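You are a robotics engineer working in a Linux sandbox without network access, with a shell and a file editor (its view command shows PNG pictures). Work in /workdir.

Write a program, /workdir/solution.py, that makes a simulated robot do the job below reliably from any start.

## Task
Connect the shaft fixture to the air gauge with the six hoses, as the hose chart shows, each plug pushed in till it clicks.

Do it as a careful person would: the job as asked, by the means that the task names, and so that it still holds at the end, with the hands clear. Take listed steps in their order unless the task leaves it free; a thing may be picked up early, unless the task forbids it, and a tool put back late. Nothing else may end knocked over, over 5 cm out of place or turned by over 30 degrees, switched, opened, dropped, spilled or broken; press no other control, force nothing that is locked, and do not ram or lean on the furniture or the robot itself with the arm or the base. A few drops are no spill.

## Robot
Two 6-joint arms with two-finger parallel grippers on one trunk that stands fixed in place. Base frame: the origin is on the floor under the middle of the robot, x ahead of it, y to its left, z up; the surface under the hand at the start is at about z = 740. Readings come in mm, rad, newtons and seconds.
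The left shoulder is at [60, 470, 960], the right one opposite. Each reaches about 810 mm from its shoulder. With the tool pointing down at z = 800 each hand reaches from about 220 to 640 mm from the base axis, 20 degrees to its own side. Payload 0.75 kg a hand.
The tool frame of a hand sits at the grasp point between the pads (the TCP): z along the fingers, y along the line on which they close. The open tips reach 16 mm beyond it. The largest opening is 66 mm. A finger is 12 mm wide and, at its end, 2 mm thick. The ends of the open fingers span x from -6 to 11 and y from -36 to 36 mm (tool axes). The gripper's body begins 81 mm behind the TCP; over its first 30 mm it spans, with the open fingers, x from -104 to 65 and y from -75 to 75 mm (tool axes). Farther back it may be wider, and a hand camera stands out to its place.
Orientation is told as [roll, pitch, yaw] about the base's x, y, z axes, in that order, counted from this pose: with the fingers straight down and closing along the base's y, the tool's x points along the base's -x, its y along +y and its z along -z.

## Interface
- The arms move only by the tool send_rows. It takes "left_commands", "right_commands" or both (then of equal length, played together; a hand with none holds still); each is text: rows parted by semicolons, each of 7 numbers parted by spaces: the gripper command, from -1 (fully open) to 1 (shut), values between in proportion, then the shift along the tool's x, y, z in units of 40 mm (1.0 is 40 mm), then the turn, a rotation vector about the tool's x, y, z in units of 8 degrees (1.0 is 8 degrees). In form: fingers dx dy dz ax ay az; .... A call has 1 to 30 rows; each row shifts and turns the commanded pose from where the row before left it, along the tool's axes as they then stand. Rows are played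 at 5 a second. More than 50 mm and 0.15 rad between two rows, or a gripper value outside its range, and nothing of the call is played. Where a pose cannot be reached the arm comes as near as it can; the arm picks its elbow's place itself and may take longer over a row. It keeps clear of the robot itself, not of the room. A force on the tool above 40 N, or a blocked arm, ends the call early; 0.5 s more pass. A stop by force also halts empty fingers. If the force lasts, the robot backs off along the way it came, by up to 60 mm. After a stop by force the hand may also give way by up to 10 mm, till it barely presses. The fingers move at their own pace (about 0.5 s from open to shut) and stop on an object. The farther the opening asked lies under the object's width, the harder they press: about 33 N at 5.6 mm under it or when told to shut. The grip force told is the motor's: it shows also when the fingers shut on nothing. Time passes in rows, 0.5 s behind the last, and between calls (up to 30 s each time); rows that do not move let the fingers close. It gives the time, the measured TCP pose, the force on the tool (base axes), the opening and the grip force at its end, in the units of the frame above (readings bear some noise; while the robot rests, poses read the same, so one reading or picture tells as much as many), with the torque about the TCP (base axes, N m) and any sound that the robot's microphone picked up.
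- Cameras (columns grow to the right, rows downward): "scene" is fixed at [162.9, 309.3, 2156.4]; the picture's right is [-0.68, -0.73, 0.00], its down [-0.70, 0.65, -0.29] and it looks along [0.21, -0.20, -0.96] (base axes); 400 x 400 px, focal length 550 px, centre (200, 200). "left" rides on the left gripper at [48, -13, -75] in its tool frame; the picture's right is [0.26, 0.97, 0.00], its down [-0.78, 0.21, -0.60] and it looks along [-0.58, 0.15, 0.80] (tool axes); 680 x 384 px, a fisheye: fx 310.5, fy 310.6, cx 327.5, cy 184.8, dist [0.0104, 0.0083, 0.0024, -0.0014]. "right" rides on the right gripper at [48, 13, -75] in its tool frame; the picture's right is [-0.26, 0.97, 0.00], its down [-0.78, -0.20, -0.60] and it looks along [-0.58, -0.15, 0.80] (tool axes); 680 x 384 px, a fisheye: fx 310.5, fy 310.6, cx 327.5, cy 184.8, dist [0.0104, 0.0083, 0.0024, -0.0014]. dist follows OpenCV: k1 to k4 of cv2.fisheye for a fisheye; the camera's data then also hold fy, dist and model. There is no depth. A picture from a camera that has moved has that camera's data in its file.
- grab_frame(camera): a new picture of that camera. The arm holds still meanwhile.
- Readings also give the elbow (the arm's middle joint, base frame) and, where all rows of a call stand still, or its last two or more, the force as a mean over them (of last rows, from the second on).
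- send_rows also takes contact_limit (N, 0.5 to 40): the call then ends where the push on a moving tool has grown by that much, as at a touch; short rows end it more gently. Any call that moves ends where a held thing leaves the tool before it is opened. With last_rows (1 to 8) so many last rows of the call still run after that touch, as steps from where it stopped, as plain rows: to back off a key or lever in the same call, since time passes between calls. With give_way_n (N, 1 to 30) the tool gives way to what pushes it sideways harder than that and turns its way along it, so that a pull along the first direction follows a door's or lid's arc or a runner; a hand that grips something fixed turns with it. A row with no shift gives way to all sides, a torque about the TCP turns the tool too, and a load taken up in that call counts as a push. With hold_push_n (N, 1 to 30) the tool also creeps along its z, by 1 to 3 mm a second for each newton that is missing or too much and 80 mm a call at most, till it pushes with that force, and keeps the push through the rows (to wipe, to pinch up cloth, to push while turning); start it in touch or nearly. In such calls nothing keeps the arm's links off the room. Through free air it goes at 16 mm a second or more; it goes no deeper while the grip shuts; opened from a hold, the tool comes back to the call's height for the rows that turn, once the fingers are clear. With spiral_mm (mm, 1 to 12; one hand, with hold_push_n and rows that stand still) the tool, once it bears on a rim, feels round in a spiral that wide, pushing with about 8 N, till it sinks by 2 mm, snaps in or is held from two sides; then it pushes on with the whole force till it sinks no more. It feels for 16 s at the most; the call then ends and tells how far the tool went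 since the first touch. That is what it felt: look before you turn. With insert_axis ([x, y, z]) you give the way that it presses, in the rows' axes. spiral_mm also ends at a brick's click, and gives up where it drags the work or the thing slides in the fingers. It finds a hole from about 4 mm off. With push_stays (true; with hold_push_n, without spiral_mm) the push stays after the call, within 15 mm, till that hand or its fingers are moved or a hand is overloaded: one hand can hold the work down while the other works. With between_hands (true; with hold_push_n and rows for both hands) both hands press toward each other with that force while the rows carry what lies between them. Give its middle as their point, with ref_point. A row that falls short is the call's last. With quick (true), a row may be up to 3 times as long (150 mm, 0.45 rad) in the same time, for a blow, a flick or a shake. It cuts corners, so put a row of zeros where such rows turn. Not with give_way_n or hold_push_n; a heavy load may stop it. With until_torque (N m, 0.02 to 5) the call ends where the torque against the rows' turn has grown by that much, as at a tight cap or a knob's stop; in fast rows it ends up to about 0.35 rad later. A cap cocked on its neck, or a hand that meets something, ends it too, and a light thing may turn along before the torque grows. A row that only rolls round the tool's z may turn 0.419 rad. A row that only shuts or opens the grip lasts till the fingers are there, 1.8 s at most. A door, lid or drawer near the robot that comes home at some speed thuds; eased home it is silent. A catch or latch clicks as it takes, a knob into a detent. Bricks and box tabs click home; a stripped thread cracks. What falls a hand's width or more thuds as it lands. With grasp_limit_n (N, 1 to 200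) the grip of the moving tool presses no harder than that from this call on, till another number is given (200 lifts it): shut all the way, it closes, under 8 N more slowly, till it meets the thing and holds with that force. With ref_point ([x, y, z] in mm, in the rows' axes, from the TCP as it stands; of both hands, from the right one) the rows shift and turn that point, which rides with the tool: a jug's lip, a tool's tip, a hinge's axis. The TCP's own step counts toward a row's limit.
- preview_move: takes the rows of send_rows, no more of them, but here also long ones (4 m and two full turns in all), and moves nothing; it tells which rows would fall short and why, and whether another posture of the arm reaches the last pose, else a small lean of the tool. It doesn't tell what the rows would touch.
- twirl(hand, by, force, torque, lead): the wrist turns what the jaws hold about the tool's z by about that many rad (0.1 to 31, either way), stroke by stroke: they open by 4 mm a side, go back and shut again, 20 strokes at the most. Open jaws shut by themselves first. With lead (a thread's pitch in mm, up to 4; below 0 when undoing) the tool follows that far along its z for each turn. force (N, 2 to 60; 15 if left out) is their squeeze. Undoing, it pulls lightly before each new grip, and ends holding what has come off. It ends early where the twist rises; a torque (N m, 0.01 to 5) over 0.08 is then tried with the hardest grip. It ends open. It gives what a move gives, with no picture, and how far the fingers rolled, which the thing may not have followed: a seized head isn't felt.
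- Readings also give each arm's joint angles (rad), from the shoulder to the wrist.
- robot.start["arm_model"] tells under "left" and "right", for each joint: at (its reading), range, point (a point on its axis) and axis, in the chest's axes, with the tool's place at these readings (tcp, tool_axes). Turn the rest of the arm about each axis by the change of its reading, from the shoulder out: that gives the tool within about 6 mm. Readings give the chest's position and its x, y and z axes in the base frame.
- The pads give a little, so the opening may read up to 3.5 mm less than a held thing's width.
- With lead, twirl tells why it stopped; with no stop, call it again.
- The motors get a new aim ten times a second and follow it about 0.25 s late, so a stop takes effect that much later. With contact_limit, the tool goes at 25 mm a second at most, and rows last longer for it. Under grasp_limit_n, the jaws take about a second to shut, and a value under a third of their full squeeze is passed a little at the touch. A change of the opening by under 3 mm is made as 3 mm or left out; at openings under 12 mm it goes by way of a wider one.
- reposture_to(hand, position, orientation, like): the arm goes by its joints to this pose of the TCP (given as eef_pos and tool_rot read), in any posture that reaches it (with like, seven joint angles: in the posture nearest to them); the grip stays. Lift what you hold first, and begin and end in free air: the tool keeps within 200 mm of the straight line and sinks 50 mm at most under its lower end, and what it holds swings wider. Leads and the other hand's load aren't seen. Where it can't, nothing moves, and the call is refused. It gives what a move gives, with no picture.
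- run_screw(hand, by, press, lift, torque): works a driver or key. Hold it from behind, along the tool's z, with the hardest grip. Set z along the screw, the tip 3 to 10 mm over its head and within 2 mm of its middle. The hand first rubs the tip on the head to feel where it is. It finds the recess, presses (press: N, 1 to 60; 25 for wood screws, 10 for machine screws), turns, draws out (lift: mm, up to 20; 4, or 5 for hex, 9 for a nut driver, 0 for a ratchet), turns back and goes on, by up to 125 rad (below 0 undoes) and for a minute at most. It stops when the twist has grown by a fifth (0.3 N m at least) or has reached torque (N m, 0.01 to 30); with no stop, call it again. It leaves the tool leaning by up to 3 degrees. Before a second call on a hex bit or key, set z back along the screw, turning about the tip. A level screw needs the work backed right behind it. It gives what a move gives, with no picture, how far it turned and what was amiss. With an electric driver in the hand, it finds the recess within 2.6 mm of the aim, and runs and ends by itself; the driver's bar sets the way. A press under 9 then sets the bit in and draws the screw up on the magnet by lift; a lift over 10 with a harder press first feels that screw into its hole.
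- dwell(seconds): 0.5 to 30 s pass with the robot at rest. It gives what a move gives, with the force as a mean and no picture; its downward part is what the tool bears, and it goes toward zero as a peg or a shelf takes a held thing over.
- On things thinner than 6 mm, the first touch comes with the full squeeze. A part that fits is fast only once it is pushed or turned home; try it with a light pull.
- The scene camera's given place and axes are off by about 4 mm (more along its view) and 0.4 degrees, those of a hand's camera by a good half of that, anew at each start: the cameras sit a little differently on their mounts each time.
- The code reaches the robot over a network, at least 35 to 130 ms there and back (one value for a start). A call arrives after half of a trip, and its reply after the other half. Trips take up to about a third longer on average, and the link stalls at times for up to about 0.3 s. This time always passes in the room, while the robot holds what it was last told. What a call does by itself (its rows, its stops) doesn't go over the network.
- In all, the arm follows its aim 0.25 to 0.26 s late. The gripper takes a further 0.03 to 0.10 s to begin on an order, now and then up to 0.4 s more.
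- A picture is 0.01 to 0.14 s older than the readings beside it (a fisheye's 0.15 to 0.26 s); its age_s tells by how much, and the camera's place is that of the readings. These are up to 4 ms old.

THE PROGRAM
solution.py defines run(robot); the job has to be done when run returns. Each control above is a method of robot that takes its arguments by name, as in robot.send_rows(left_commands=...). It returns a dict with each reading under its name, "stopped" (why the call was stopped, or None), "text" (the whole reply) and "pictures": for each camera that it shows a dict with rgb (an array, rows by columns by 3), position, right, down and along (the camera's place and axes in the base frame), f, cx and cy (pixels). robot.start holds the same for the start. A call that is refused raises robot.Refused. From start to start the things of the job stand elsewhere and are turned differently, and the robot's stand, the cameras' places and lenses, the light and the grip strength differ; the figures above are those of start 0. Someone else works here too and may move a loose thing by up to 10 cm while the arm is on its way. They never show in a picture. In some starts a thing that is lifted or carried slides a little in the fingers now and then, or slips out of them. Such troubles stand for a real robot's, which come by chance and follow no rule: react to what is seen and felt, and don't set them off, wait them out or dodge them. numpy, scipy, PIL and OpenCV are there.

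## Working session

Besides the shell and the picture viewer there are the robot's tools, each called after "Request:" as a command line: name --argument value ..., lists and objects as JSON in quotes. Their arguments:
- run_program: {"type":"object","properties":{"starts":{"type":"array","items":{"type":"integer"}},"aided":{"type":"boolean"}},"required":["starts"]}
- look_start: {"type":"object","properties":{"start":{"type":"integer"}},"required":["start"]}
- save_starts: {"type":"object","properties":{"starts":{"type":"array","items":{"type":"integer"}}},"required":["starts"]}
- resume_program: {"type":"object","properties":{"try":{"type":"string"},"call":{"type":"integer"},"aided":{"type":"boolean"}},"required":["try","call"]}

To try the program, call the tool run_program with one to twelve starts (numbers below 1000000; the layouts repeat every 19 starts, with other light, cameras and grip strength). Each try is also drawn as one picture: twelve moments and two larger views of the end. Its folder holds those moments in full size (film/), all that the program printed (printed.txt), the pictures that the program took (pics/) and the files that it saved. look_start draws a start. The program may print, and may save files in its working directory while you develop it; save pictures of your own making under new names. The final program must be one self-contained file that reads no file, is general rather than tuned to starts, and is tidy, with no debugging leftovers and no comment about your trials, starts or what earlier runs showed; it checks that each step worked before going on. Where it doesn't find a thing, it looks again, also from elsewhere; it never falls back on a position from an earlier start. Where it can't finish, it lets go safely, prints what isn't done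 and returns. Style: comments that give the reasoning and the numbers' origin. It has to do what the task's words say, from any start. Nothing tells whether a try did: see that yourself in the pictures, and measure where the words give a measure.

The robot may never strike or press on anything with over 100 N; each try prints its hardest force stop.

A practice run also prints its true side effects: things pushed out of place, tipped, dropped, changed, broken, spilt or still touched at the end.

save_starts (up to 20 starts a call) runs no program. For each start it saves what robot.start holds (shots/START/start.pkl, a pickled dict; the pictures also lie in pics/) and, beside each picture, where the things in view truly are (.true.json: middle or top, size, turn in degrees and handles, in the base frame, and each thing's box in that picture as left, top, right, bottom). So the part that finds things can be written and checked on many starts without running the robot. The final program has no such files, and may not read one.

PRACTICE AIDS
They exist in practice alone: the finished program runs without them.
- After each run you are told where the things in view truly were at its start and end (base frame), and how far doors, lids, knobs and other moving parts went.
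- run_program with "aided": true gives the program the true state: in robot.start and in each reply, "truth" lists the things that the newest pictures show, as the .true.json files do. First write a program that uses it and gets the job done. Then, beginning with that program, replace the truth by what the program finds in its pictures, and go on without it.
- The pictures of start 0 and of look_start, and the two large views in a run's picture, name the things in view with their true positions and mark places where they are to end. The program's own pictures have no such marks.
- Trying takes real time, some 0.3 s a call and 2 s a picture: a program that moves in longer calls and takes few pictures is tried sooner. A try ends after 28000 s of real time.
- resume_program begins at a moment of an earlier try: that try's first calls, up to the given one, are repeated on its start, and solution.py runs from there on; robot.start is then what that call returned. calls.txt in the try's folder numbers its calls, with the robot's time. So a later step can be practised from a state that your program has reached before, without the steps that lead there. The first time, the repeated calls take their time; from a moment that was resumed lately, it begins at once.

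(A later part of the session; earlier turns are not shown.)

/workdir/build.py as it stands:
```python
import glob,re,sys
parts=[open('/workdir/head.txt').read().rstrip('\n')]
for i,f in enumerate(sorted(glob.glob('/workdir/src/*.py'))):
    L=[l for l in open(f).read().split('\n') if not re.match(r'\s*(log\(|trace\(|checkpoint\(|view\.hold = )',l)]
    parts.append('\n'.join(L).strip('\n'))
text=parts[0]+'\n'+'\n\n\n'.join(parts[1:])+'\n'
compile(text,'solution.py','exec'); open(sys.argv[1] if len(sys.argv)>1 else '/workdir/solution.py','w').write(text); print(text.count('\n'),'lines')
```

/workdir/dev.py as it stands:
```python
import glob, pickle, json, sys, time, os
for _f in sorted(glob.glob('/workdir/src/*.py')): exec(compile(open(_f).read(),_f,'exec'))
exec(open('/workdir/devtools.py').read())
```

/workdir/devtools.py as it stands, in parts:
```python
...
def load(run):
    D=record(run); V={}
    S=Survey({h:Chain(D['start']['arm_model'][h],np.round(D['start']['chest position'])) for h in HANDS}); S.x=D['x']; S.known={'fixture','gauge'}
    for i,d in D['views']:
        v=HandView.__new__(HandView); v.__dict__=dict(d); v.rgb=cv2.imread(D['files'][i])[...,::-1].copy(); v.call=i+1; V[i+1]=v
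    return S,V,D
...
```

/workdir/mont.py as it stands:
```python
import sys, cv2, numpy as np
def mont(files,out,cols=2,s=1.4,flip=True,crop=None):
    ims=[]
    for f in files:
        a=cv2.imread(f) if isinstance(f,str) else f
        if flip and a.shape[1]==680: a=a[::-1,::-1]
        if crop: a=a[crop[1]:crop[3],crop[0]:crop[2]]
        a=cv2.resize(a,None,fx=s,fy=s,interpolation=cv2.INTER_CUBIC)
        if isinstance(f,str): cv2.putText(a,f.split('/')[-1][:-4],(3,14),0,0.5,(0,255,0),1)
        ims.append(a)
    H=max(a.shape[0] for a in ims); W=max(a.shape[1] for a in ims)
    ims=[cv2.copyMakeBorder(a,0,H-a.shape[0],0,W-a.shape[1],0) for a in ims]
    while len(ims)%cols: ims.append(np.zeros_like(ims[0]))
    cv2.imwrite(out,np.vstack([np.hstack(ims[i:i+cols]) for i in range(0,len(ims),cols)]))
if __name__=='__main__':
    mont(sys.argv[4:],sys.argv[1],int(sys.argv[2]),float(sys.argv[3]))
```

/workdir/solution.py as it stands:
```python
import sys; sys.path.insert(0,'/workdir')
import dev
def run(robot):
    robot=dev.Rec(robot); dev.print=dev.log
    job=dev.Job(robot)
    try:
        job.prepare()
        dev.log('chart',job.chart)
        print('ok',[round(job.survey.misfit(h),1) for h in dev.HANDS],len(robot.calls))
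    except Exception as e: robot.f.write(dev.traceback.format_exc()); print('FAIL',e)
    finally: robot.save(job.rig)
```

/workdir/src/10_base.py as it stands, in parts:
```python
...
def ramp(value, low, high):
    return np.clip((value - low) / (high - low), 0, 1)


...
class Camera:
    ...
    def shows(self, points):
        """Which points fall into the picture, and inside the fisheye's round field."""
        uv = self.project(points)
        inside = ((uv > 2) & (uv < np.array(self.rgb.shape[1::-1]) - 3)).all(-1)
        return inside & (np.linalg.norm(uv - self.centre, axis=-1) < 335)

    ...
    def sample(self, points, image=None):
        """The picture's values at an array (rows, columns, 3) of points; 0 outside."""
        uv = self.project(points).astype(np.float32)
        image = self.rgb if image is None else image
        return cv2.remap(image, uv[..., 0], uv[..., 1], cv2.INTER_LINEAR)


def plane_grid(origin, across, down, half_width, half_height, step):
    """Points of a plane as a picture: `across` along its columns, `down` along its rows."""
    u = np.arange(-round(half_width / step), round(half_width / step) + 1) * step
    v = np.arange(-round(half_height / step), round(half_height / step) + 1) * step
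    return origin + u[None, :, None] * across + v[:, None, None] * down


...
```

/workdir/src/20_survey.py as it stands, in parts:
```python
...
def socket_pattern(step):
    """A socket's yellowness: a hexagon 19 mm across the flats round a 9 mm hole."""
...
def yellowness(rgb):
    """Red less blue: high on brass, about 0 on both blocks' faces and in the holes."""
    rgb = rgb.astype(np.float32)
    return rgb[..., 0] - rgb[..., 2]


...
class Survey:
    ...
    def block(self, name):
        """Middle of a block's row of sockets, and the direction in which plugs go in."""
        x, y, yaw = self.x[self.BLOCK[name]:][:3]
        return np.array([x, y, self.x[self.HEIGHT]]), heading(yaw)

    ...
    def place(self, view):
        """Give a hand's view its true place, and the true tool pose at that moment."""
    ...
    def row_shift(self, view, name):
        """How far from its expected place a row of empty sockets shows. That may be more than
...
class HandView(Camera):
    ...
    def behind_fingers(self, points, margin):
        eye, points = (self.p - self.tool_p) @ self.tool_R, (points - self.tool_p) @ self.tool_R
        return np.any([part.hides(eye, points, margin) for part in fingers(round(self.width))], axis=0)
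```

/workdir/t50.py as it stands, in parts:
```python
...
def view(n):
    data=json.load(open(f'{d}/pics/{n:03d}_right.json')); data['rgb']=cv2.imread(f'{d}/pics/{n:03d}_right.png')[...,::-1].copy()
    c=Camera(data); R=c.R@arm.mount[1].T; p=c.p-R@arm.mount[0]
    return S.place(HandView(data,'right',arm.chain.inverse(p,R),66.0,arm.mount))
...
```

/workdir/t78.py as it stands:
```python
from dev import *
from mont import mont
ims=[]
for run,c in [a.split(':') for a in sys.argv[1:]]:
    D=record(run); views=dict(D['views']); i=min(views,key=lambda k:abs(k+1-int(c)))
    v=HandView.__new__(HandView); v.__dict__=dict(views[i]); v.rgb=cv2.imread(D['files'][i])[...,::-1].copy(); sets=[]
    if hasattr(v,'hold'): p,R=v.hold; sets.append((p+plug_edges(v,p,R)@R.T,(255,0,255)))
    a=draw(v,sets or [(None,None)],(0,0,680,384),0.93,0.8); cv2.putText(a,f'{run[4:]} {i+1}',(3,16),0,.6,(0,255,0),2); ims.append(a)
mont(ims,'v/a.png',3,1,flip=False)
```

Request:
run_program --starts '[87,92,300,301,302,303,304,305]'

```text
start 87: the program ran to its end; ended at 143 s after 102 calls; force stops 0; side effects: none; picture: runs/049_start87/film.png
truly, at the start (base frame, mm): red air hose middle [291.0, 28.0, 743.0]; red hose plug middle [389.0, 117.0, 747.0], turned -141.0 degrees; red hose plug middle [417.0, 68.0, 747.0], turned -155.0 degrees; blue air hose middle [295.0, -216.0, 743.0]; blue hose plug middle [393.0, -127.0, 747.0], turned 31.0 degrees; blue hose plug middle [421.0, -176.0, 747.0], turned -151.0 degrees; yellow air hose middle [309.0, 228.0, 743.0]; yellow hose plug middle [441.0, 223.0, 747.0], turned 167.0 degrees; yellow hose plug middle [428.0, 169.0, 747.0], turned 166.0 degrees; green air hose middle [417.0, -529.0, 743.0]; green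 hose plug middle [515.0, -440.0, 747.0], turned -142.0 degrees; green hose plug middle [543.0, -489.0, 747.0], turned -157.0 degrees; black air hose middle [358.0, -117.0, 743.0]; black hose plug middle [476.0, -57.0, 747.0], turned -158.0 degrees; black hose plug middle [490.0, -112.0, 747.0], turned -170.0 degrees; white air hose middle [332.0, -312.0, 743.0]
truly, at the end (base frame, mm): red air hose middle [291.0, 28.0, 743.0]; red hose plug middle [389.0, 117.0, 747.0], turned -141.0 degrees; red hose plug middle [417.0, 68.0, 747.0], turned -155.0 degrees; blue air hose middle [295.0, -216.0, 743.0]; blue hose plug middle [393.0, -127.0, 747.0], turned 31.0 degrees; blue hose plug middle [421.0, -176.0, 747.0], turned -151.0 degrees; yellow air hose middle [309.0, 228.0, 743.0]; yellow hose plug middle [441.0, 223.0, 747.0], turned 167.0 degrees; yellow hose plug middle [428.0, 169.0, 747.0], turned 166.0 degrees; green air hose middle [417.0, -529.0, 743.0]; green hose plug middle [515.0, -440.0, 747.0], turned -142.0 degrees; green hose plug middle [543.0, -489.0, 747.0], turned -157.0 degrees; black air hose middle [358.0, -117.0, 743.0]; black hose plug middle [476.0, -57.0, 747.0], turned -158.0 degrees; black hose plug middle [490.0, -112.0, 747.0], turned -170.0 degrees; white air hose middle [332.0, -312.0, 743.0]
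ok [np.float64(0.5), np.float64(0.7)] 102

start 92: the program ran to its end; ended at 140 s after 104 calls; force stops 0; side effects: none; picture: runs/049_start92/film.png
truly, at the start (base frame, mm): red air hose middle [283.0, 63.0, 744.0]; red hose plug middle [401.0, 119.0, 747.0], turned 119.0 degrees; red hose plug middle [416.0, 65.0, 747.0], turned 170.0 degrees; blue air hose middle [273.0, -102.0, 743.0]; blue hose plug middle [397.0, -148.0, 747.0], turned 157.0 degrees; blue hose plug middle [367.0, -195.0, 747.0], turned 143.0 degrees; yellow air hose middle [358.0, 164.0, 743.0]; yellow hose plug middle [480.0, 216.0, 747.0], turned -169.0 degrees; yellow hose plug middle [490.0, 161.0, 747.0], turned -168.0 degrees; green air hose middle [298.0, -396.0, 743.0]; green hose plug middle [431.0, -376.0, 747.0], turned -165.0 degrees; green hose plug middle [422.0, -430.0, 747.0], turned -175.0 degrees; black air hose middle [288.0, 12.0, 745.0]; black hose plug middle [415.0, -22.0, 747.0], turned -35.0 degrees; black hose plug middle [391.0, -72.0, 747.0], turned -159.0 degrees; white air hose middle [318.0, -272.0, 743.0]
truly, at the end (base frame, mm): red air hose middle [283.0, 63.0, 744.0]; red hose plug middle [401.0, 119.0, 747.0], turned 119.0 degrees; red hose plug middle [416.0, 65.0, 747.0], turned 170.0 degrees; blue air hose middle [273.0, -102.0, 743.0]; blue hose plug middle [397.0, -148.0, 747.0], turned 157.0 degrees; blue hose plug middle [367.0, -195.0, 747.0], turned 143.0 degrees; yellow air hose middle [358.0, 164.0, 743.0]; yellow hose plug middle [480.0, 216.0, 747.0], turned -169.0 degrees; yellow hose plug middle [490.0, 161.0, 747.0], turned -168.0 degrees; green air hose middle [298.0, -396.0, 743.0]; green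 hose plug middle [431.0, -376.0, 747.0], turned -165.0 degrees; green hose plug middle [422.0, -430.0, 747.0], turned -175.0 degrees; black air hose middle [288.0, 12.0, 745.0]; black hose plug middle [415.0, -22.0, 747.0], turned -35.0 degrees; black hose plug middle [391.0, -72.0, 747.0], turned -159.0 degrees; white air hose middle [318.0, -272.0, 743.0]
ok [np.float64(0.4), np.float64(0.5)] 104

start 300: the program ran to its end; ended at 134 s after 94 calls; force stops 0; side effects: none; picture: runs/049_start300/film.png
truly, at the start (base frame, mm): red air hose middle [363.0, 134.0, 743.0]; red hose plug middle [489.0, 91.0, 747.0], turned 163.0 degrees; red hose plug middle [458.0, 44.0, 747.0], turned 152.0 degrees; blue air hose middle [305.0, -155.0, 743.0]; blue hose plug middle [437.0, -152.0, 747.0], turned 179.0 degrees; blue hose plug middle [426.0, -207.0, 747.0], turned 165.0 degrees; yellow air hose middle [421.0, 224.0, 743.0]; yellow hose plug middle [547.0, 260.0, 747.0], turned 180.0 degrees; yellow hose plug middle [552.0, 204.0, 747.0], turned -172.0 degrees; green air hose middle [339.0, -477.0, 743.0]; green hose plug middle [442.0, -394.0, 747.0], turned -145.0 degrees; green hose plug middle [467.0, -444.0, 747.0], turned -160.0 degrees; black air hose middle [341.0, -32.0, 743.0]; black hose plug middle [470.0, -3.0, 747.0], turned -171.0 degrees; black hose plug middle [470.0, -59.0, 747.0], turned 174.0 degrees; white air hose middle [351.0, -269.0, 743.0]
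truly, at the end (base frame, mm): red air hose middle [363.0, 134.0, 743.0]; red hose plug middle [489.0, 91.0, 747.0], turned 163.0 degrees; red hose plug middle [458.0, 44.0, 747.0], turned 152.0 degrees; blue air hose middle [305.0, -155.0, 743.0]; blue hose plug middle [437.0, -152.0, 747.0], turned 179.0 degrees; blue hose plug middle [426.0, -207.0, 747.0], turned 165.0 degrees; yellow air hose middle [421.0, 224.0, 743.0]; yellow hose plug middle [547.0, 260.0, 747.0], turned 180.0 degrees; yellow hose plug middle [552.0, 204.0, 747.0], turned -172.0 degrees; green air hose middle [339.0, -477.0, 743.0]; green hose plug middle [442.0, -394.0, 747.0], turned -145.0 degrees; green hose plug middle [467.0, -444.0, 747.0], turned -160.0 degrees; black air hose middle [341.0, -32.0, 743.0]; black hose plug middle [470.0, -3.0, 747.0], turned -171.0 degrees; black hose plug middle [470.0, -59.0, 747.0], turned 174.0 degrees; white air hose middle [351.0, -269.0, 743.0]
ok [np.float64(0.5), np.float64(0.7)] 94

start 301: the program ran to its end; ended at 135 s after 96 calls; force stops 0; side effects: none; picture: runs/049_start301/film.png
truly, at the start (base frame, mm): red air hose middle [283.0, 63.0, 744.0]; red hose plug middle [401.0, 119.0, 747.0], turned 119.0 degrees; red hose plug middle [416.0, 65.0, 747.0], turned 170.0 degrees; blue air hose middle [273.0, -102.0, 743.0]; blue hose plug middle [397.0, -148.0, 747.0], turned 157.0 degrees; blue hose plug middle [367.0, -195.0, 747.0], turned 143.0 degrees; yellow air hose middle [358.0, 164.0, 743.0]; yellow hose plug middle [480.0, 216.0, 747.0], turned -169.0 degrees; yellow hose plug middle [490.0, 161.0, 747.0], turned -168.0 degrees; green air hose middle [298.0, -396.0, 743.0]; green hose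 plug middle [431.0, -376.0, 747.0], turned -165.0 degrees; green hose plug middle [422.0, -430.0, 747.0], turned -175.0 degrees; black air hose middle [288.0, 12.0, 745.0]; black hose plug middle [415.0, -22.0, 747.0], turned -35.0 degrees; black hose plug middle [391.0, -72.0, 747.0], turned -159.0 degrees; white air hose middle [318.0, -272.0, 743.0]
truly, at the end (base frame, mm): red air hose middle [283.0, 63.0, 744.0]; red hose plug middle [401.0, 119.0, 747.0], turned 119.0 degrees; red hose plug middle [416.0, 65.0, 747.0], turned 170.0 degrees; blue air hose middle [273.0, -102.0, 743.0]; blue hose plug middle [397.0, -148.0, 747.0], turned 157.0 degrees; blue hose plug middle [367.0, -195.0, 747.0], turned 143.0 degrees; yellow air hose middle [358.0, 164.0, 743.0]; yellow hose plug middle [480.0, 216.0, 747.0], turned -169.0 degrees; yellow hose plug middle [490.0, 161.0, 747.0], turned -168.0 degrees; green air hose middle [298.0, -396.0, 743.0]; green hose plug middle [431.0, -376.0, 747.0], turned -165.0 degrees; green hose plug middle [422.0, -430.0, 747.0], turned -175.0 degrees; black air hose middle [288.0, 12.0, 745.0]; black hose plug middle [415.0, -22.0, 747.0], turned -35.0 degrees; black hose plug middle [391.0, -72.0, 747.0], turned -159.0 degrees; white air hose middle [318.0, -272.0, 743.0]
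ok [np.float64(0.4), np.float64(0.7)] 96

start 302: the program ran to its end; ended at 86 s after 66 calls; force stops 0; side effects: none; picture: runs/049_start302/film.png
truly, at the start (base frame, mm): red air hose middle [282.0, 108.0, 743.0]; red hose plug middle [413.0, 111.0, 747.0], turned 178.0 degrees; red hose plug middle [403.0, 56.0, 747.0], turned 164.0 degrees; blue air hose middle [298.0, -111.0, 743.0]; blue hose plug middle [430.0, -125.0, 747.0], turned 171.0 degrees; blue hose plug middle [412.0, -178.0, 747.0], turned 157.0 degrees; yellow air hose middle [372.0, 280.0, 743.0]; yellow hose plug middle [499.0, 242.0, 747.0], turned 152.0 degrees; yellow hose plug middle [472.0, 193.0, 747.0], turned 151.0 degrees; green air hose middle [359.0, -378.0, 743.0]; green hose plug middle [487.0, -411.0, 747.0], turned 161.0 degrees; green hose plug middle [461.0, -461.0, 747.0], turned 146.0 degrees; black air hose middle [302.0, -22.0, 743.0]; black hose plug middle [433.0, -2.0, 747.0], turned -175.0 degrees; black hose plug middle [430.0, -58.0, 747.0], turned 170.0 degrees; white air hose middle [328.0, -270.0, 743.0]
truly, at the end (base frame, mm): red air hose middle [282.0, 108.0, 743.0]; red hose plug middle [413.0, 111.0, 747.0], turned 178.0 degrees; red hose plug middle [403.0, 56.0, 747.0], turned 164.0 degrees; blue air hose middle [298.0, -111.0, 743.0]; blue hose plug middle [430.0, -125.0, 747.0], turned 171.0 degrees; blue hose plug middle [412.0, -178.0, 747.0], turned 157.0 degrees; yellow air hose middle [372.0, 280.0, 743.0]; yellow hose plug middle [499.0, 242.0, 747.0], turned 152.0 degrees; yellow hose plug middle [472.0, 193.0, 747.0], turned 151.0 degrees; green air hose middle [359.0, -378.0, 743.0]; green hose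 plug middle [487.0, -411.0, 747.0], turned 161.0 degrees; green hose plug middle [461.0, -461.0, 747.0], turned 146.0 degrees; black air hose middle [302.0, -22.0, 743.0]; black hose plug middle [433.0, -2.0, 747.0], turned -175.0 degrees; black hose plug middle [430.0, -58.0, 747.0], turned 170.0 degrees; white air hose middle [328.0, -270.0, 743.0]
ok [np.float64(0.5), np.float64(0.5)] 66

start 303: the program ran to its end; ended at 88 s after 66 calls; force stops 0; side effects: none; picture: runs/049_start303/film.png
truly, at the start (base frame, mm): red air hose middle [288.0, 161.0, 743.0]; red hose plug middle [416.0, 129.0, 747.0], turned 163.0 degrees; red hose plug middle [391.0, 79.0, 747.0], turned 145.0 degrees; blue air hose middle [294.0, -84.0, 743.0]; blue hose plug middle [419.0, -124.0, 747.0], turned 160.0 degrees; blue hose plug middle [392.0, -173.0, 747.0], turned 146.0 degrees; yellow air hose middle [376.0, 239.0, 743.0]; yellow hose plug middle [500.0, 285.0, 747.0], turned -171.0 degrees; yellow hose plug middle [508.0, 229.0, 747.0], turned -172.0 degrees; green air hose middle [286.0, -448.0, 743.0]; green hose plug middle [390.0, -366.0, 747.0], turned -104.0 degrees; green hose plug middle [414.0, -416.0, 747.0], turned -160.0 degrees; black air hose middle [335.0, 67.0, 745.0]; black hose plug middle [463.0, 25.0, 747.0], turned -173.0 degrees; black hose plug middle [431.0, -21.0, 747.0], turned 142.0 degrees; white air hose middle [328.0, -357.0, 743.0]
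truly, at the end (base frame, mm): red air hose middle [288.0, 161.0, 743.0]; red hose plug middle [416.0, 129.0, 747.0], turned 163.0 degrees; red hose plug middle [391.0, 79.0, 747.0], turned 145.0 degrees; blue air hose middle [294.0, -84.0, 743.0]; blue hose plug middle [419.0, -124.0, 747.0], turned 160.0 degrees; blue hose plug middle [392.0, -173.0, 747.0], turned 146.0 degrees; yellow air hose middle [376.0, 239.0, 743.0]; yellow hose plug middle [500.0, 285.0, 747.0], turned -171.0 degrees; yellow hose plug middle [508.0, 229.0, 747.0], turned -172.0 degrees; green air hose middle [286.0, -448.0, 743.0]; green hose plug middle [390.0, -366.0, 747.0], turned -104.0 degrees; green hose plug middle [414.0, -416.0, 747.0], turned -160.0 degrees; black air hose middle [335.0, 67.0, 745.0]; black hose plug middle [463.0, 25.0, 747.0], turned -173.0 degrees; black hose plug middle [431.0, -21.0, 747.0], turned 142.0 degrees; white air hose middle [328.0, -357.0, 743.0]
ok [np.float64(0.4), np.float64(0.8)] 66

start 304: the program ran to its end; ended at 86 s after 66 calls; force stops 0; side effects: none; picture: runs/049_start304/film.png
truly, at the start (base frame, mm): red air hose middle [270.0, 98.0, 743.0]; red hose plug middle [402.0, 96.0, 747.0], turned 176.0 degrees; red hose plug middle [389.0, 42.0, 747.0], turned 162.0 degrees; blue air hose middle [292.0, -97.0, 747.0]; blue hose plug middle [425.0, -127.0, 747.0], turned -23.0 degrees; blue hose plug middle [393.0, -174.0, 747.0], turned 98.0 degrees; yellow air hose middle [427.0, 235.0, 743.0]; yellow hose plug middle [551.0, 281.0, 747.0], turned -171.0 degrees; yellow hose plug middle [559.0, 225.0, 747.0], turned -172.0 degrees; green air hose middle [428.0, -361.0, 743.0]; green hose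 plug middle [557.0, -391.0, 747.0], turned 159.0 degrees; green hose plug middle [533.0, -442.0, 747.0], turned 145.0 degrees; black air hose middle [338.0, -85.0, 744.0]; black hose plug middle [446.0, -9.0, 747.0], turned 123.0 degrees; black hose plug middle [469.0, -61.0, 747.0], turned 134.0 degrees; white air hose middle [331.0, -269.0, 743.0]
truly, at the end (base frame, mm): red air hose middle [270.0, 98.0, 743.0]; red hose plug middle [402.0, 96.0, 747.0], turned 176.0 degrees; red hose plug middle [389.0, 42.0, 747.0], turned 162.0 degrees; blue air hose middle [292.0, -97.0, 747.0]; blue hose plug middle [425.0, -127.0, 747.0], turned -23.0 degrees; blue hose plug middle [393.0, -174.0, 747.0], turned 98.0 degrees; yellow air hose middle [427.0, 235.0, 743.0]; yellow hose plug middle [551.0, 281.0, 747.0], turned -171.0 degrees; yellow hose plug middle [559.0, 225.0, 747.0], turned -172.0 degrees; green air hose middle [428.0, -361.0, 743.0]; green hose plug middle [557.0, -391.0, 747.0], turned 159.0 degrees; green hose plug middle [533.0, -442.0, 747.0], turned 145.0 degrees; black air hose middle [338.0, -85.0, 744.0]; black hose plug middle [446.0, -9.0, 747.0], turned 123.0 degrees; black hose plug middle [469.0, -61.0, 747.0], turned 134.0 degrees; white air hose middle [331.0, -269.0, 743.0]
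ok [np.float64(0.2), np.float64(0.6)] 66

start 305: the program ran to its end; ended at 90 s after 66 calls; force stops 0; side effects: none; picture: runs/049_start305/film.png
truly, at the start (base frame, mm): red air hose middle [302.0, 50.0, 743.0]; red hose plug middle [428.0, 88.0, 747.0], turned -167.0 degrees; red hose plug middle [433.0, 32.0, 747.0], turned 180.0 degrees; blue air hose middle [357.0, -197.0, 743.0]; blue hose plug middle [478.0, -152.0, 747.0], turned -165.0 degrees; blue hose plug middle [491.0, -207.0, 747.0], turned 176.0 degrees; yellow air hose middle [343.0, 236.0, 743.0]; yellow hose plug middle [469.0, 276.0, 747.0], turned -173.0 degrees; yellow hose plug middle [474.0, 220.0, 747.0], turned -175.0 degrees; green air hose middle [426.0, -448.0, 743.0]; green hose plug middle [554.0, -417.0, 747.0], turned -170.0 degrees; green hose plug middle [556.0, -473.0, 747.0], turned 175.0 degrees; black air hose middle [306.0, -70.0, 743.0]; black hose plug middle [438.0, -55.0, 747.0], turned -177.0 degrees; black hose plug middle [432.0, -110.0, 747.0], turned 168.0 degrees; white air hose middle [295.0, -332.0, 743.0]
truly, at the end (base frame, mm): red air hose middle [302.0, 50.0, 743.0]; red hose plug middle [428.0, 88.0, 747.0], turned -167.0 degrees; red hose plug middle [433.0, 32.0, 747.0], turned 180.0 degrees; blue air hose middle [357.0, -197.0, 743.0]; blue hose plug middle [478.0, -152.0, 747.0], turned -165.0 degrees; blue hose plug middle [491.0, -207.0, 747.0], turned 176.0 degrees; yellow air hose middle [343.0, 236.0, 743.0]; yellow hose plug middle [469.0, 276.0, 747.0], turned -173.0 degrees; yellow hose plug middle [474.0, 220.0, 747.0], turned -175.0 degrees; green air hose middle [426.0, -448.0, 743.0]; green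 hose plug middle [554.0, -417.0, 747.0], turned -170.0 degrees; green hose plug middle [556.0, -473.0, 747.0], turned 175.0 degrees; black air hose middle [306.0, -70.0, 743.0]; black hose plug middle [438.0, -55.0, 747.0], turned -177.0 degrees; black hose plug middle [432.0, -110.0, 747.0], turned 168.0 degrees; white air hose middle [295.0, -332.0, 743.0]
ok [np.float64(0.7), np.float64(1.2)] 66
```

```bash
cd /workdir && python build.py && mkdir -p keep && for d in runs/049*; do cp -r $d keep/; done; for s in 87 92 300 301 305; do echo == $s; grep -v scan runs/049_start$s/out.txt | cut -c1-140; done; grep -l "do not agree" runs/*/out.txt runs/*/printed.txt
```

```text
2327 lines
== 87
[10] calib None 0
[12] calib [  2. -19.  -4.] 1
[12] calib [ 0. -0.  0.] 2
[14] calib [ 0. -0.  0.] 3
[16] calib [ 0. -0.  0.] 4
[18] calib [ 0. -0.  0.] 5
[20] calib [ 0. -0.  0.] 6
[20] note calibrated left fixture 6 0.5
[37] calib None 0
[39] calib [-1.  7. 10.] 1
[39] calib None 1
[41] calib [-1.  4.  3.] 2
[41] calib None 2
[43] calib [  6. -31.   0.] 3
[43] calib None 3
[45] calib [-0. -1.  0.] 4
[45] calib [ 0. -0.  0.] 5
[47] calib [ 0. -0.  0.] 6
[47] note calibrated right gauge 6 34.3
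[47] Setback: the right camera's views of the gauge do not agree.
[69] calib [  2. -14.  10.] 1
[71] calib [ 0. -0.  0.] 2
[73] calib [ 0. -0.  0.] 3
[75] calib [ 0. -0.  0.] 4
[77] calib [ 0. -0.  0.] 5
[79] calib [ 0. -0.  0.] 6
[79] note calibrated right gauge 6 0.7
[85] calib [-0. -0.  0.] 1
[87] calib [-0. -0.  0.] 2
[87] note calibrated right fixture 2 0.7
[98] note chart [0, 1, 2, 3, 4, 5] [2, 0, 3, 1, 5, 4] 0.0 0.0 5
[100] note chart [0, 1, 2, 3, 4, 5] [1, 0, 3, 2, 5, 4] 1.97 0.91 5
[102] note chart [0, 1, 2, 3, 4, 5] [1, 0, 3, 2, 5, 4] 3.22 1.89 5
[102] chart {'red': (('fixture', 0), ('gauge', 1)), 'blue': (('fixture', 1), ('gauge', 0)), 'yellow': (('fixture', 2), ('gauge', 3)), 'green
== 92
[12] calib [ 0.  4. -0.] 1
[14] calib [-0. -0.  0.] 2
[16] calib [-0. -0.  0.] 3
[18] calib [-0. -0.  0.] 4
[20] calib [-0. -0.  0.] 5
[22] calib [-0. -0.  0.] 6
[22] note calibrated left fixture 6 0.3
[37] calib None 0
[39] calib [-0. -3. -4.] 1
[39] calib [-1. -3. -7.] 2
[41] calib [-0. -0.  0.] 3
[43] calib [ 6. 34.  3.] 4
[45] calib [-0. -0.  0.] 5
[45] note calibrated right gauge 5 35.8
[45] Setback: the right camera's views of the gauge do not agree.
[67] calib [-0.  1. -0.] 1
[69] calib [ 0. -0.  0.] 2
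[71] calib [ 0. -0.  0.] 3
[73] calib [ 0. -0.  0.] 4
[75] calib [ 0. -0.  0.] 5
[75] note calibrated right fixture 5 0.2
[89] calib [ 0. -0.  0.] 1
[91] calib [ 0. -0.  0.] 2
[91] note calibrated right gauge 2 0.5
[102] note chart [0, 1, 2, 3, 4, 5] [1, 0, 3, 2, 5, 4] 0.0 0.83 5
[104] note chart [0, 1, 2, 3, 4, 5] [1, 0, 3, 2, 5, 4] 1.45 1.81 5
[104] chart {'red': (('fixture', 0), ('gauge', 1)), 'blue': (('fixture', 1), ('gauge', 0)), 'yellow': (('fixture', 2), ('gauge', 3)), 'green
== 300
[12] calib [-0. -0.  0.] 1
[14] calib [-0. -0.  0.] 2
[16] calib [-0. -0.  0.] 3
[18] calib [-0. -0.  0.] 4
[20] calib [-0. -0.  0.] 5
[22] calib [-0. -0.  0.] 6
[22] note calibrated left fixture 6 0.5
[43] calib [ 0. -0.  0.] 1
[45] calib [ 0. -0.  0.] 2
[47] calib [ 0. -0.  0.] 3
[49] calib [ 0. -0.  0.] 4
[51] calib [ 0. -0.  0.] 5
[51] note calibrated right fixture 5 0.3
[77] calib [ 0. -0.  0.] 1
[79] calib [ 0. -0.  0.] 2
[79] note calibrated right gauge 2 0.7
[92] note chart [0, 1, 5, 4, 3, 2] [1, 0, 3, 2, 5, 4] 0.0 0.88 5
[94] note chart [0, 1, 2, 3, 4, 5] [1, 0, 3, 2, 5, 4] 1.66 2.1 5
[94] chart {'red': (('fixture', 0), ('gauge', 1)), 'blue': (('fixture', 1), ('gauge', 0)), 'yellow': (('fixture', 2), ('gauge', 3)), 'green'
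== 301
[12] calib [ 0.  4. -0.] 1
[14] calib [-0. -0.  0.] 2
[16] calib [-0. -0.  0.] 3
[18] calib [-0. -0.  0.] 4
[20] calib [-0. -0.  0.] 5
[22] calib [-0. -0.  0.] 6
[22] note calibrated left fixture 6 0.4
[37] calib None 0
[39] calib [-0. -3. -6.] 1
[39] calib [-0. -3. -8.] 2
[41] calib [-0. -0.  0.] 3
[43] calib [ 6. 34.  3.] 4
[45] calib [-0. -0.  0.] 5
[45] note calibrated right gauge 5 36.7
[45] Setback: the right camera's views of the gauge do not agree.
[67] calib [ 0. -0.  0.] 1
[69] calib [ 0. -0.  0.] 2
[71] calib [ 0. -0.  0.] 3
[73] calib [ 0. -0.  0.] 4
[75] calib [ 0. -0.  0.] 5
[75] note calibrated right fixture 5 0.3
[83] calib [ 0. -0.  0.] 1
[85] calib [ 0. -0.  0.] 2
[85] note calibrated right gauge 2 0.7
[94] note chart [0, 1, 2, 3, 4, 5] [1, 0, 3, 2, 5, 4] 0.0 0.82 5
[96] note chart [0, 1, 2, 3, 4, 5] [1, 0, 3, 2, 5, 4] 1.53 1.7 5
[96] chart {'red': (('fixture', 0), ('gauge', 1)), 'blue': (('fixture', 1), ('gauge', 0)), 'yellow': (('fixture', 2), ('gauge', 3)), 'green'
== 305
[12] calib [ 0. -0. -1.] 1
[14] calib [-0. -0.  0.] 2
[16] calib [-0. -0.  0.] 3
[18] calib [-0. -0.  0.] 4
[20] calib [-0. -0.  0.] 5
[22] calib [-0. -0.  0.] 6
[22] note calibrated left fixture 6 0.6
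[37] calib [ 0. -3.  1.] 1
[39] calib [-0. -0.  0.] 2
[41] calib [-0. -0.  0.] 3
[43] calib [-0. -0.  0.] 4
[45] calib [ 0. -0.  0.] 5
[47] calib [ 0. -0.  0.] 6
[47] note calibrated right gauge 6 0.4
[53] calib [-0. -0.  0.] 1
[55] calib [-0. -0.  0.] 2
[55] note calibrated right fixture 2 1.2
[64] note chart [0, 1, 2, 3, 4, 5] [1, 0, 3, 2, 5, 4] 1.13 0.99 5
[66] note chart [0, 1, 2, 3, 4, 5] [1, 0, 3, 2, 5, 4] 2.38 1.61 5
[66] chart {'red': (('fixture', 0), ('gauge', 1)), 'blue': (('fixture', 1), ('gauge', 0)), 'yellow': (('fixture', 2), ('gauge', 3)), 'green'
runs/048_start87/out.txt
runs/048_start92/out.txt
runs/049_start301/out.txt
runs/049_start87/out.txt
runs/049_start92/out.txt
```

```bash
cd /workdir && python t78.py 049_start92:31 049_start92:33 049_start92:35 049_start92:37 049_start92:39 049_start92:41 049_start92:43 049_start92:45 049_start87:35 049_start87:37 049_start87:39 049_start87:41 049_start87:43 049_start87:45 049_start87:47; sed -n 28,46p runs/049_start92/calls.txt | cut -c1-100
```

```text
28 36.1 s grab_frame
29 39.9 s send_rows
30 41.5 s send_rows
31 41.5 s grab_frame
32 44.2 s send_rows
33 44.2 s grab_frame
34 46.1 s send_rows
35 46.1 s grab_frame
36 48.2 s send_rows
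37 48.3 s grab_frame
38 50.3 s send_rows
39 50.4 s grab_frame
40 52.9 s send_rows
41 53.0 s grab_frame
42 54.6 s send_rows
43 54.7 s grab_frame
44 56.5 s send_rows
45 56.6 s grab_frame
46 57.5 s reposture_to
```

View /workdir/v/a.png

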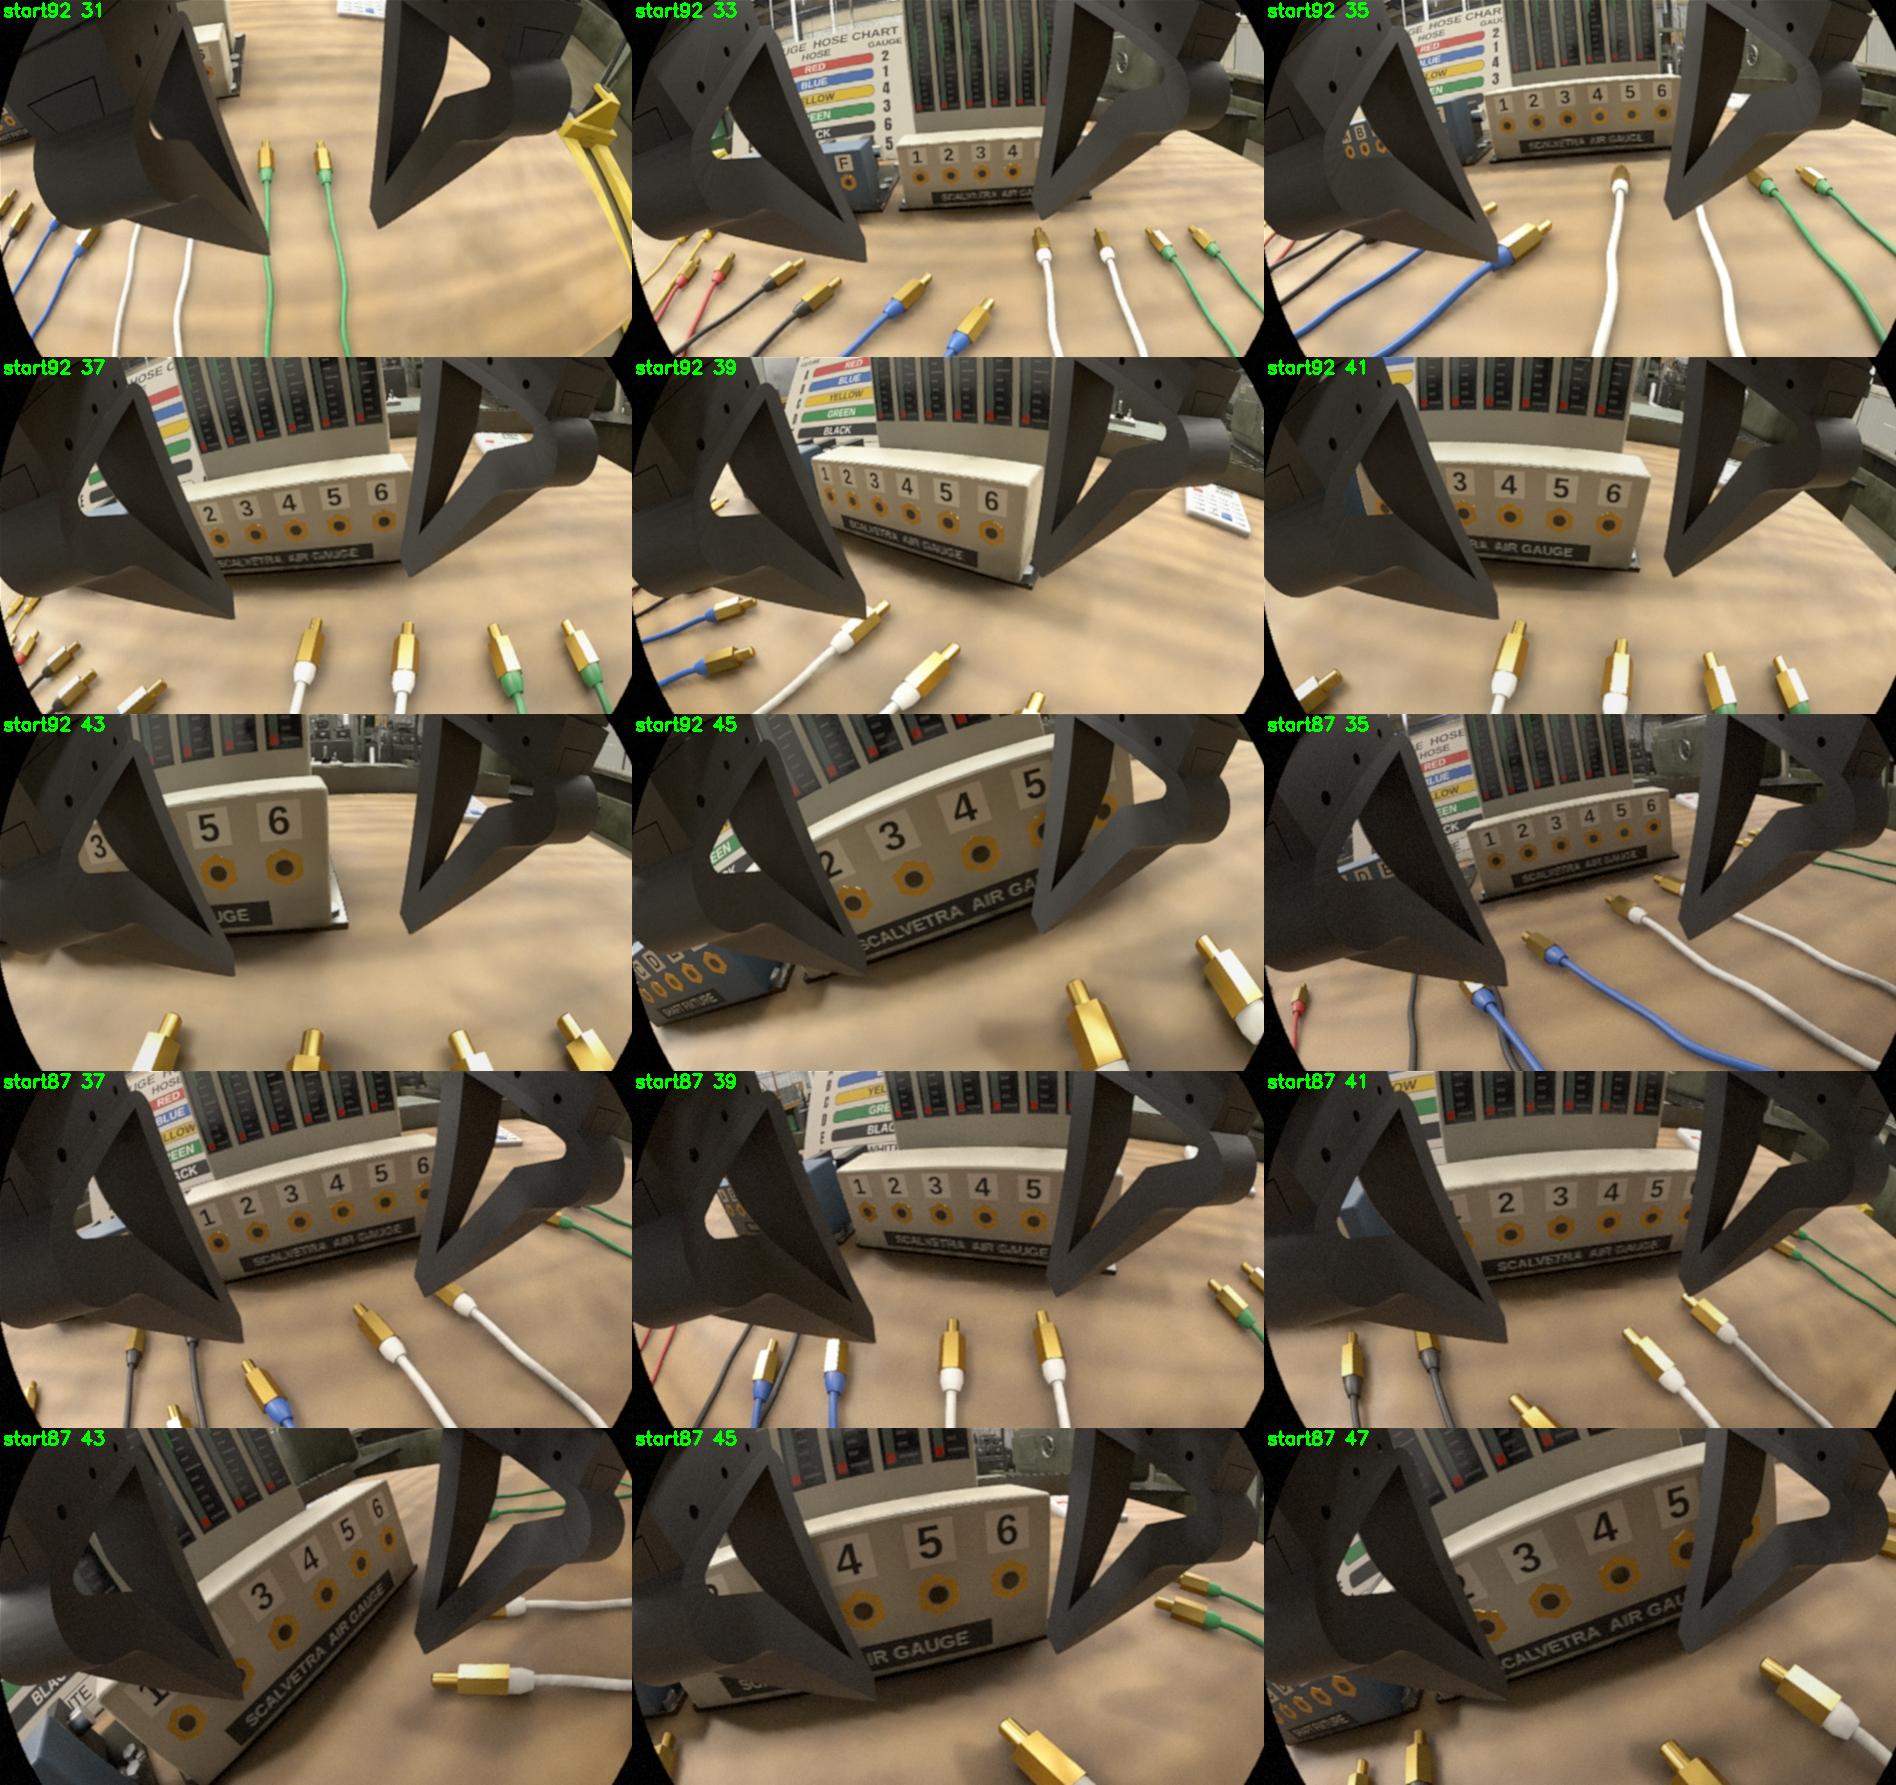

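```bash
cd /workdir && cat > t80.py <<'EOF'
from dev import *
from mont import mont
ims=[]
for run,c in (('049_start92',43),('049_start92',37),('049_start87',43),('049_start87',37)):
    S,V,D=load(run); view=S.place(V[c]); name='gauge'
    (middle, inward), reach, pattern = S.block(name), 36, socket_pattern(1.0)
    across, rim = np.cross(inward, UP), len(pattern) // 2
    grid = plane_grid(middle, across, -UP, 2.5 * PITCH + reach + rim, reach + rim, 1.0)
    score = cv2.matchTemplate(view.sample(grid, yellowness(view.rgb)), pattern, cv2.TM_CCOEFF_NORMED)
    vis=(view.shows(grid) & ~view.behind_fingers(grid, 1.0))
    plain = cv2.erode(vis.astype(np.uint8), np.ones_like(pattern))
    hit = ramp(cv2.blur(cv2.dilate(score, np.ones((9, 9))), (5, 5)), 0.55, 0.85)
    votes = hit - (1 - hit) * plain[rim:-rim, rim:-rim]
    print(run,c,[round(float(votes[reach,reach+round(i*PITCH)]),2) for i in range(6)],[round(float(score[reach-2:reach+3,reach+round(i*PITCH)-2:][:,:5].max()),2) for i in range(6)],S.row_shift(view,name))
    a=np.ascontiguousarray(view.sample(grid)[...,::-1]).astype(np.uint8); b=a.copy(); b[~vis]//=3; b[~vis,2]+=90
    y=np.clip(view.sample(grid, yellowness(view.rgb))*2,0,255).astype(np.uint8)
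    vv=cv2.copyMakeBorder((votes*127+128).astype(np.uint8),rim,rim,rim,rim,cv2.BORDER_CONSTANT)
    ims+= [cv2.resize(x,None,fx=2,fy=2) for x in (b,cv2.cvtColor(y,8),cv2.cvtColor(vv,8))]
mont(ims,'v/a.png',3,1,flip=False)
EOF
python t80.py; grep -n "def fingers" -A28 src/15_shapes.py
```

```text
049_start92 43 [0.0, 0.0, 0.0, 0.0, 1.0, 1.0] [0.0, 0.1, -0.09, 0.07, 0.94, 0.93] [ 0. -0.  0.]
049_start92 37 [0.0, 1.0, 1.0, 1.0, 1.0, 1.0] [-0.01, 0.93, 0.94, 0.94, 0.95, 0.94] [ 0. -0.  0.]
049_start87 43 [1.0, 0.0, 1.0, 1.0, 1.0, 1.0] [0.93, 0.39, 0.93, 0.94, 0.95, 0.95] [-0. -0.  0.]
049_start87 37 [1.0, 1.0, 1.0, 1.0, 1.0, 0.0] [0.93, 0.95, 0.95, 0.96, 0.95, 0.54] [-0. -0.  0.]
71:def fingers(opening):
72-    return finger(1, opening) + finger(-1, opening)
73-
74-
75-@functools.lru_cache(maxsize=None)
76-def gripper_points(opening):
77-    """Points along the edges of the fingers and of the gripper's body, in the tool frame."""
78-    body = Solid([(x, y, z) for x in (-104, 70) for y in (-75, 75) for z in (-81, -160)])
79-    edges = np.concatenate([part.edges for part in [body, *fingers(opening)]])
80-    return np.linspace(edges[:, 0], edges[:, 1], 12).reshape(-1, 3)
81-
82-
83-def edge_strength(view, pieces, reach):
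84-    """How much the colour changes across each piece of edge, at offsets of up to `reach` pixels.
85-
86-    Gives the pieces' unit normals in the picture, their lengths, and the strengths (0 to 1) at
87-    steps of a quarter pixel. Logarithms make a change count alike in light and shade.
88-    """
89-    ends = view.project(pieces)
90-    along = ends[:, 1] - ends[:, 0]
91-    normals = unit(along[:, ::-1] * [1, -1])
92-    offsets = np.arange(-4 * reach - 3, 4 * reach + 4) / 4
93-    change = 0
94-    for share in (0.1, 0.3, 0.5, 0.7, 0.9):
95-        uv = ((ends[:, 0] + share * along)[:, None] + offsets[:, None] * normals[:, None]).astype(np.float32)
96-        line = cv2.remap(view.log_rgb, uv[..., 0], uv[..., 1], cv2.INTER_LINEAR, borderMode=cv2.BORDER_REPLICATE)
97-        change = change + (line[:, 6:] - line[:, :-6]) / 5
98-    change = np.linalg.norm(change, axis=-1)
99-    return normals, np.linalg.norm(along, axis=1), change / (change + 0.15)
```

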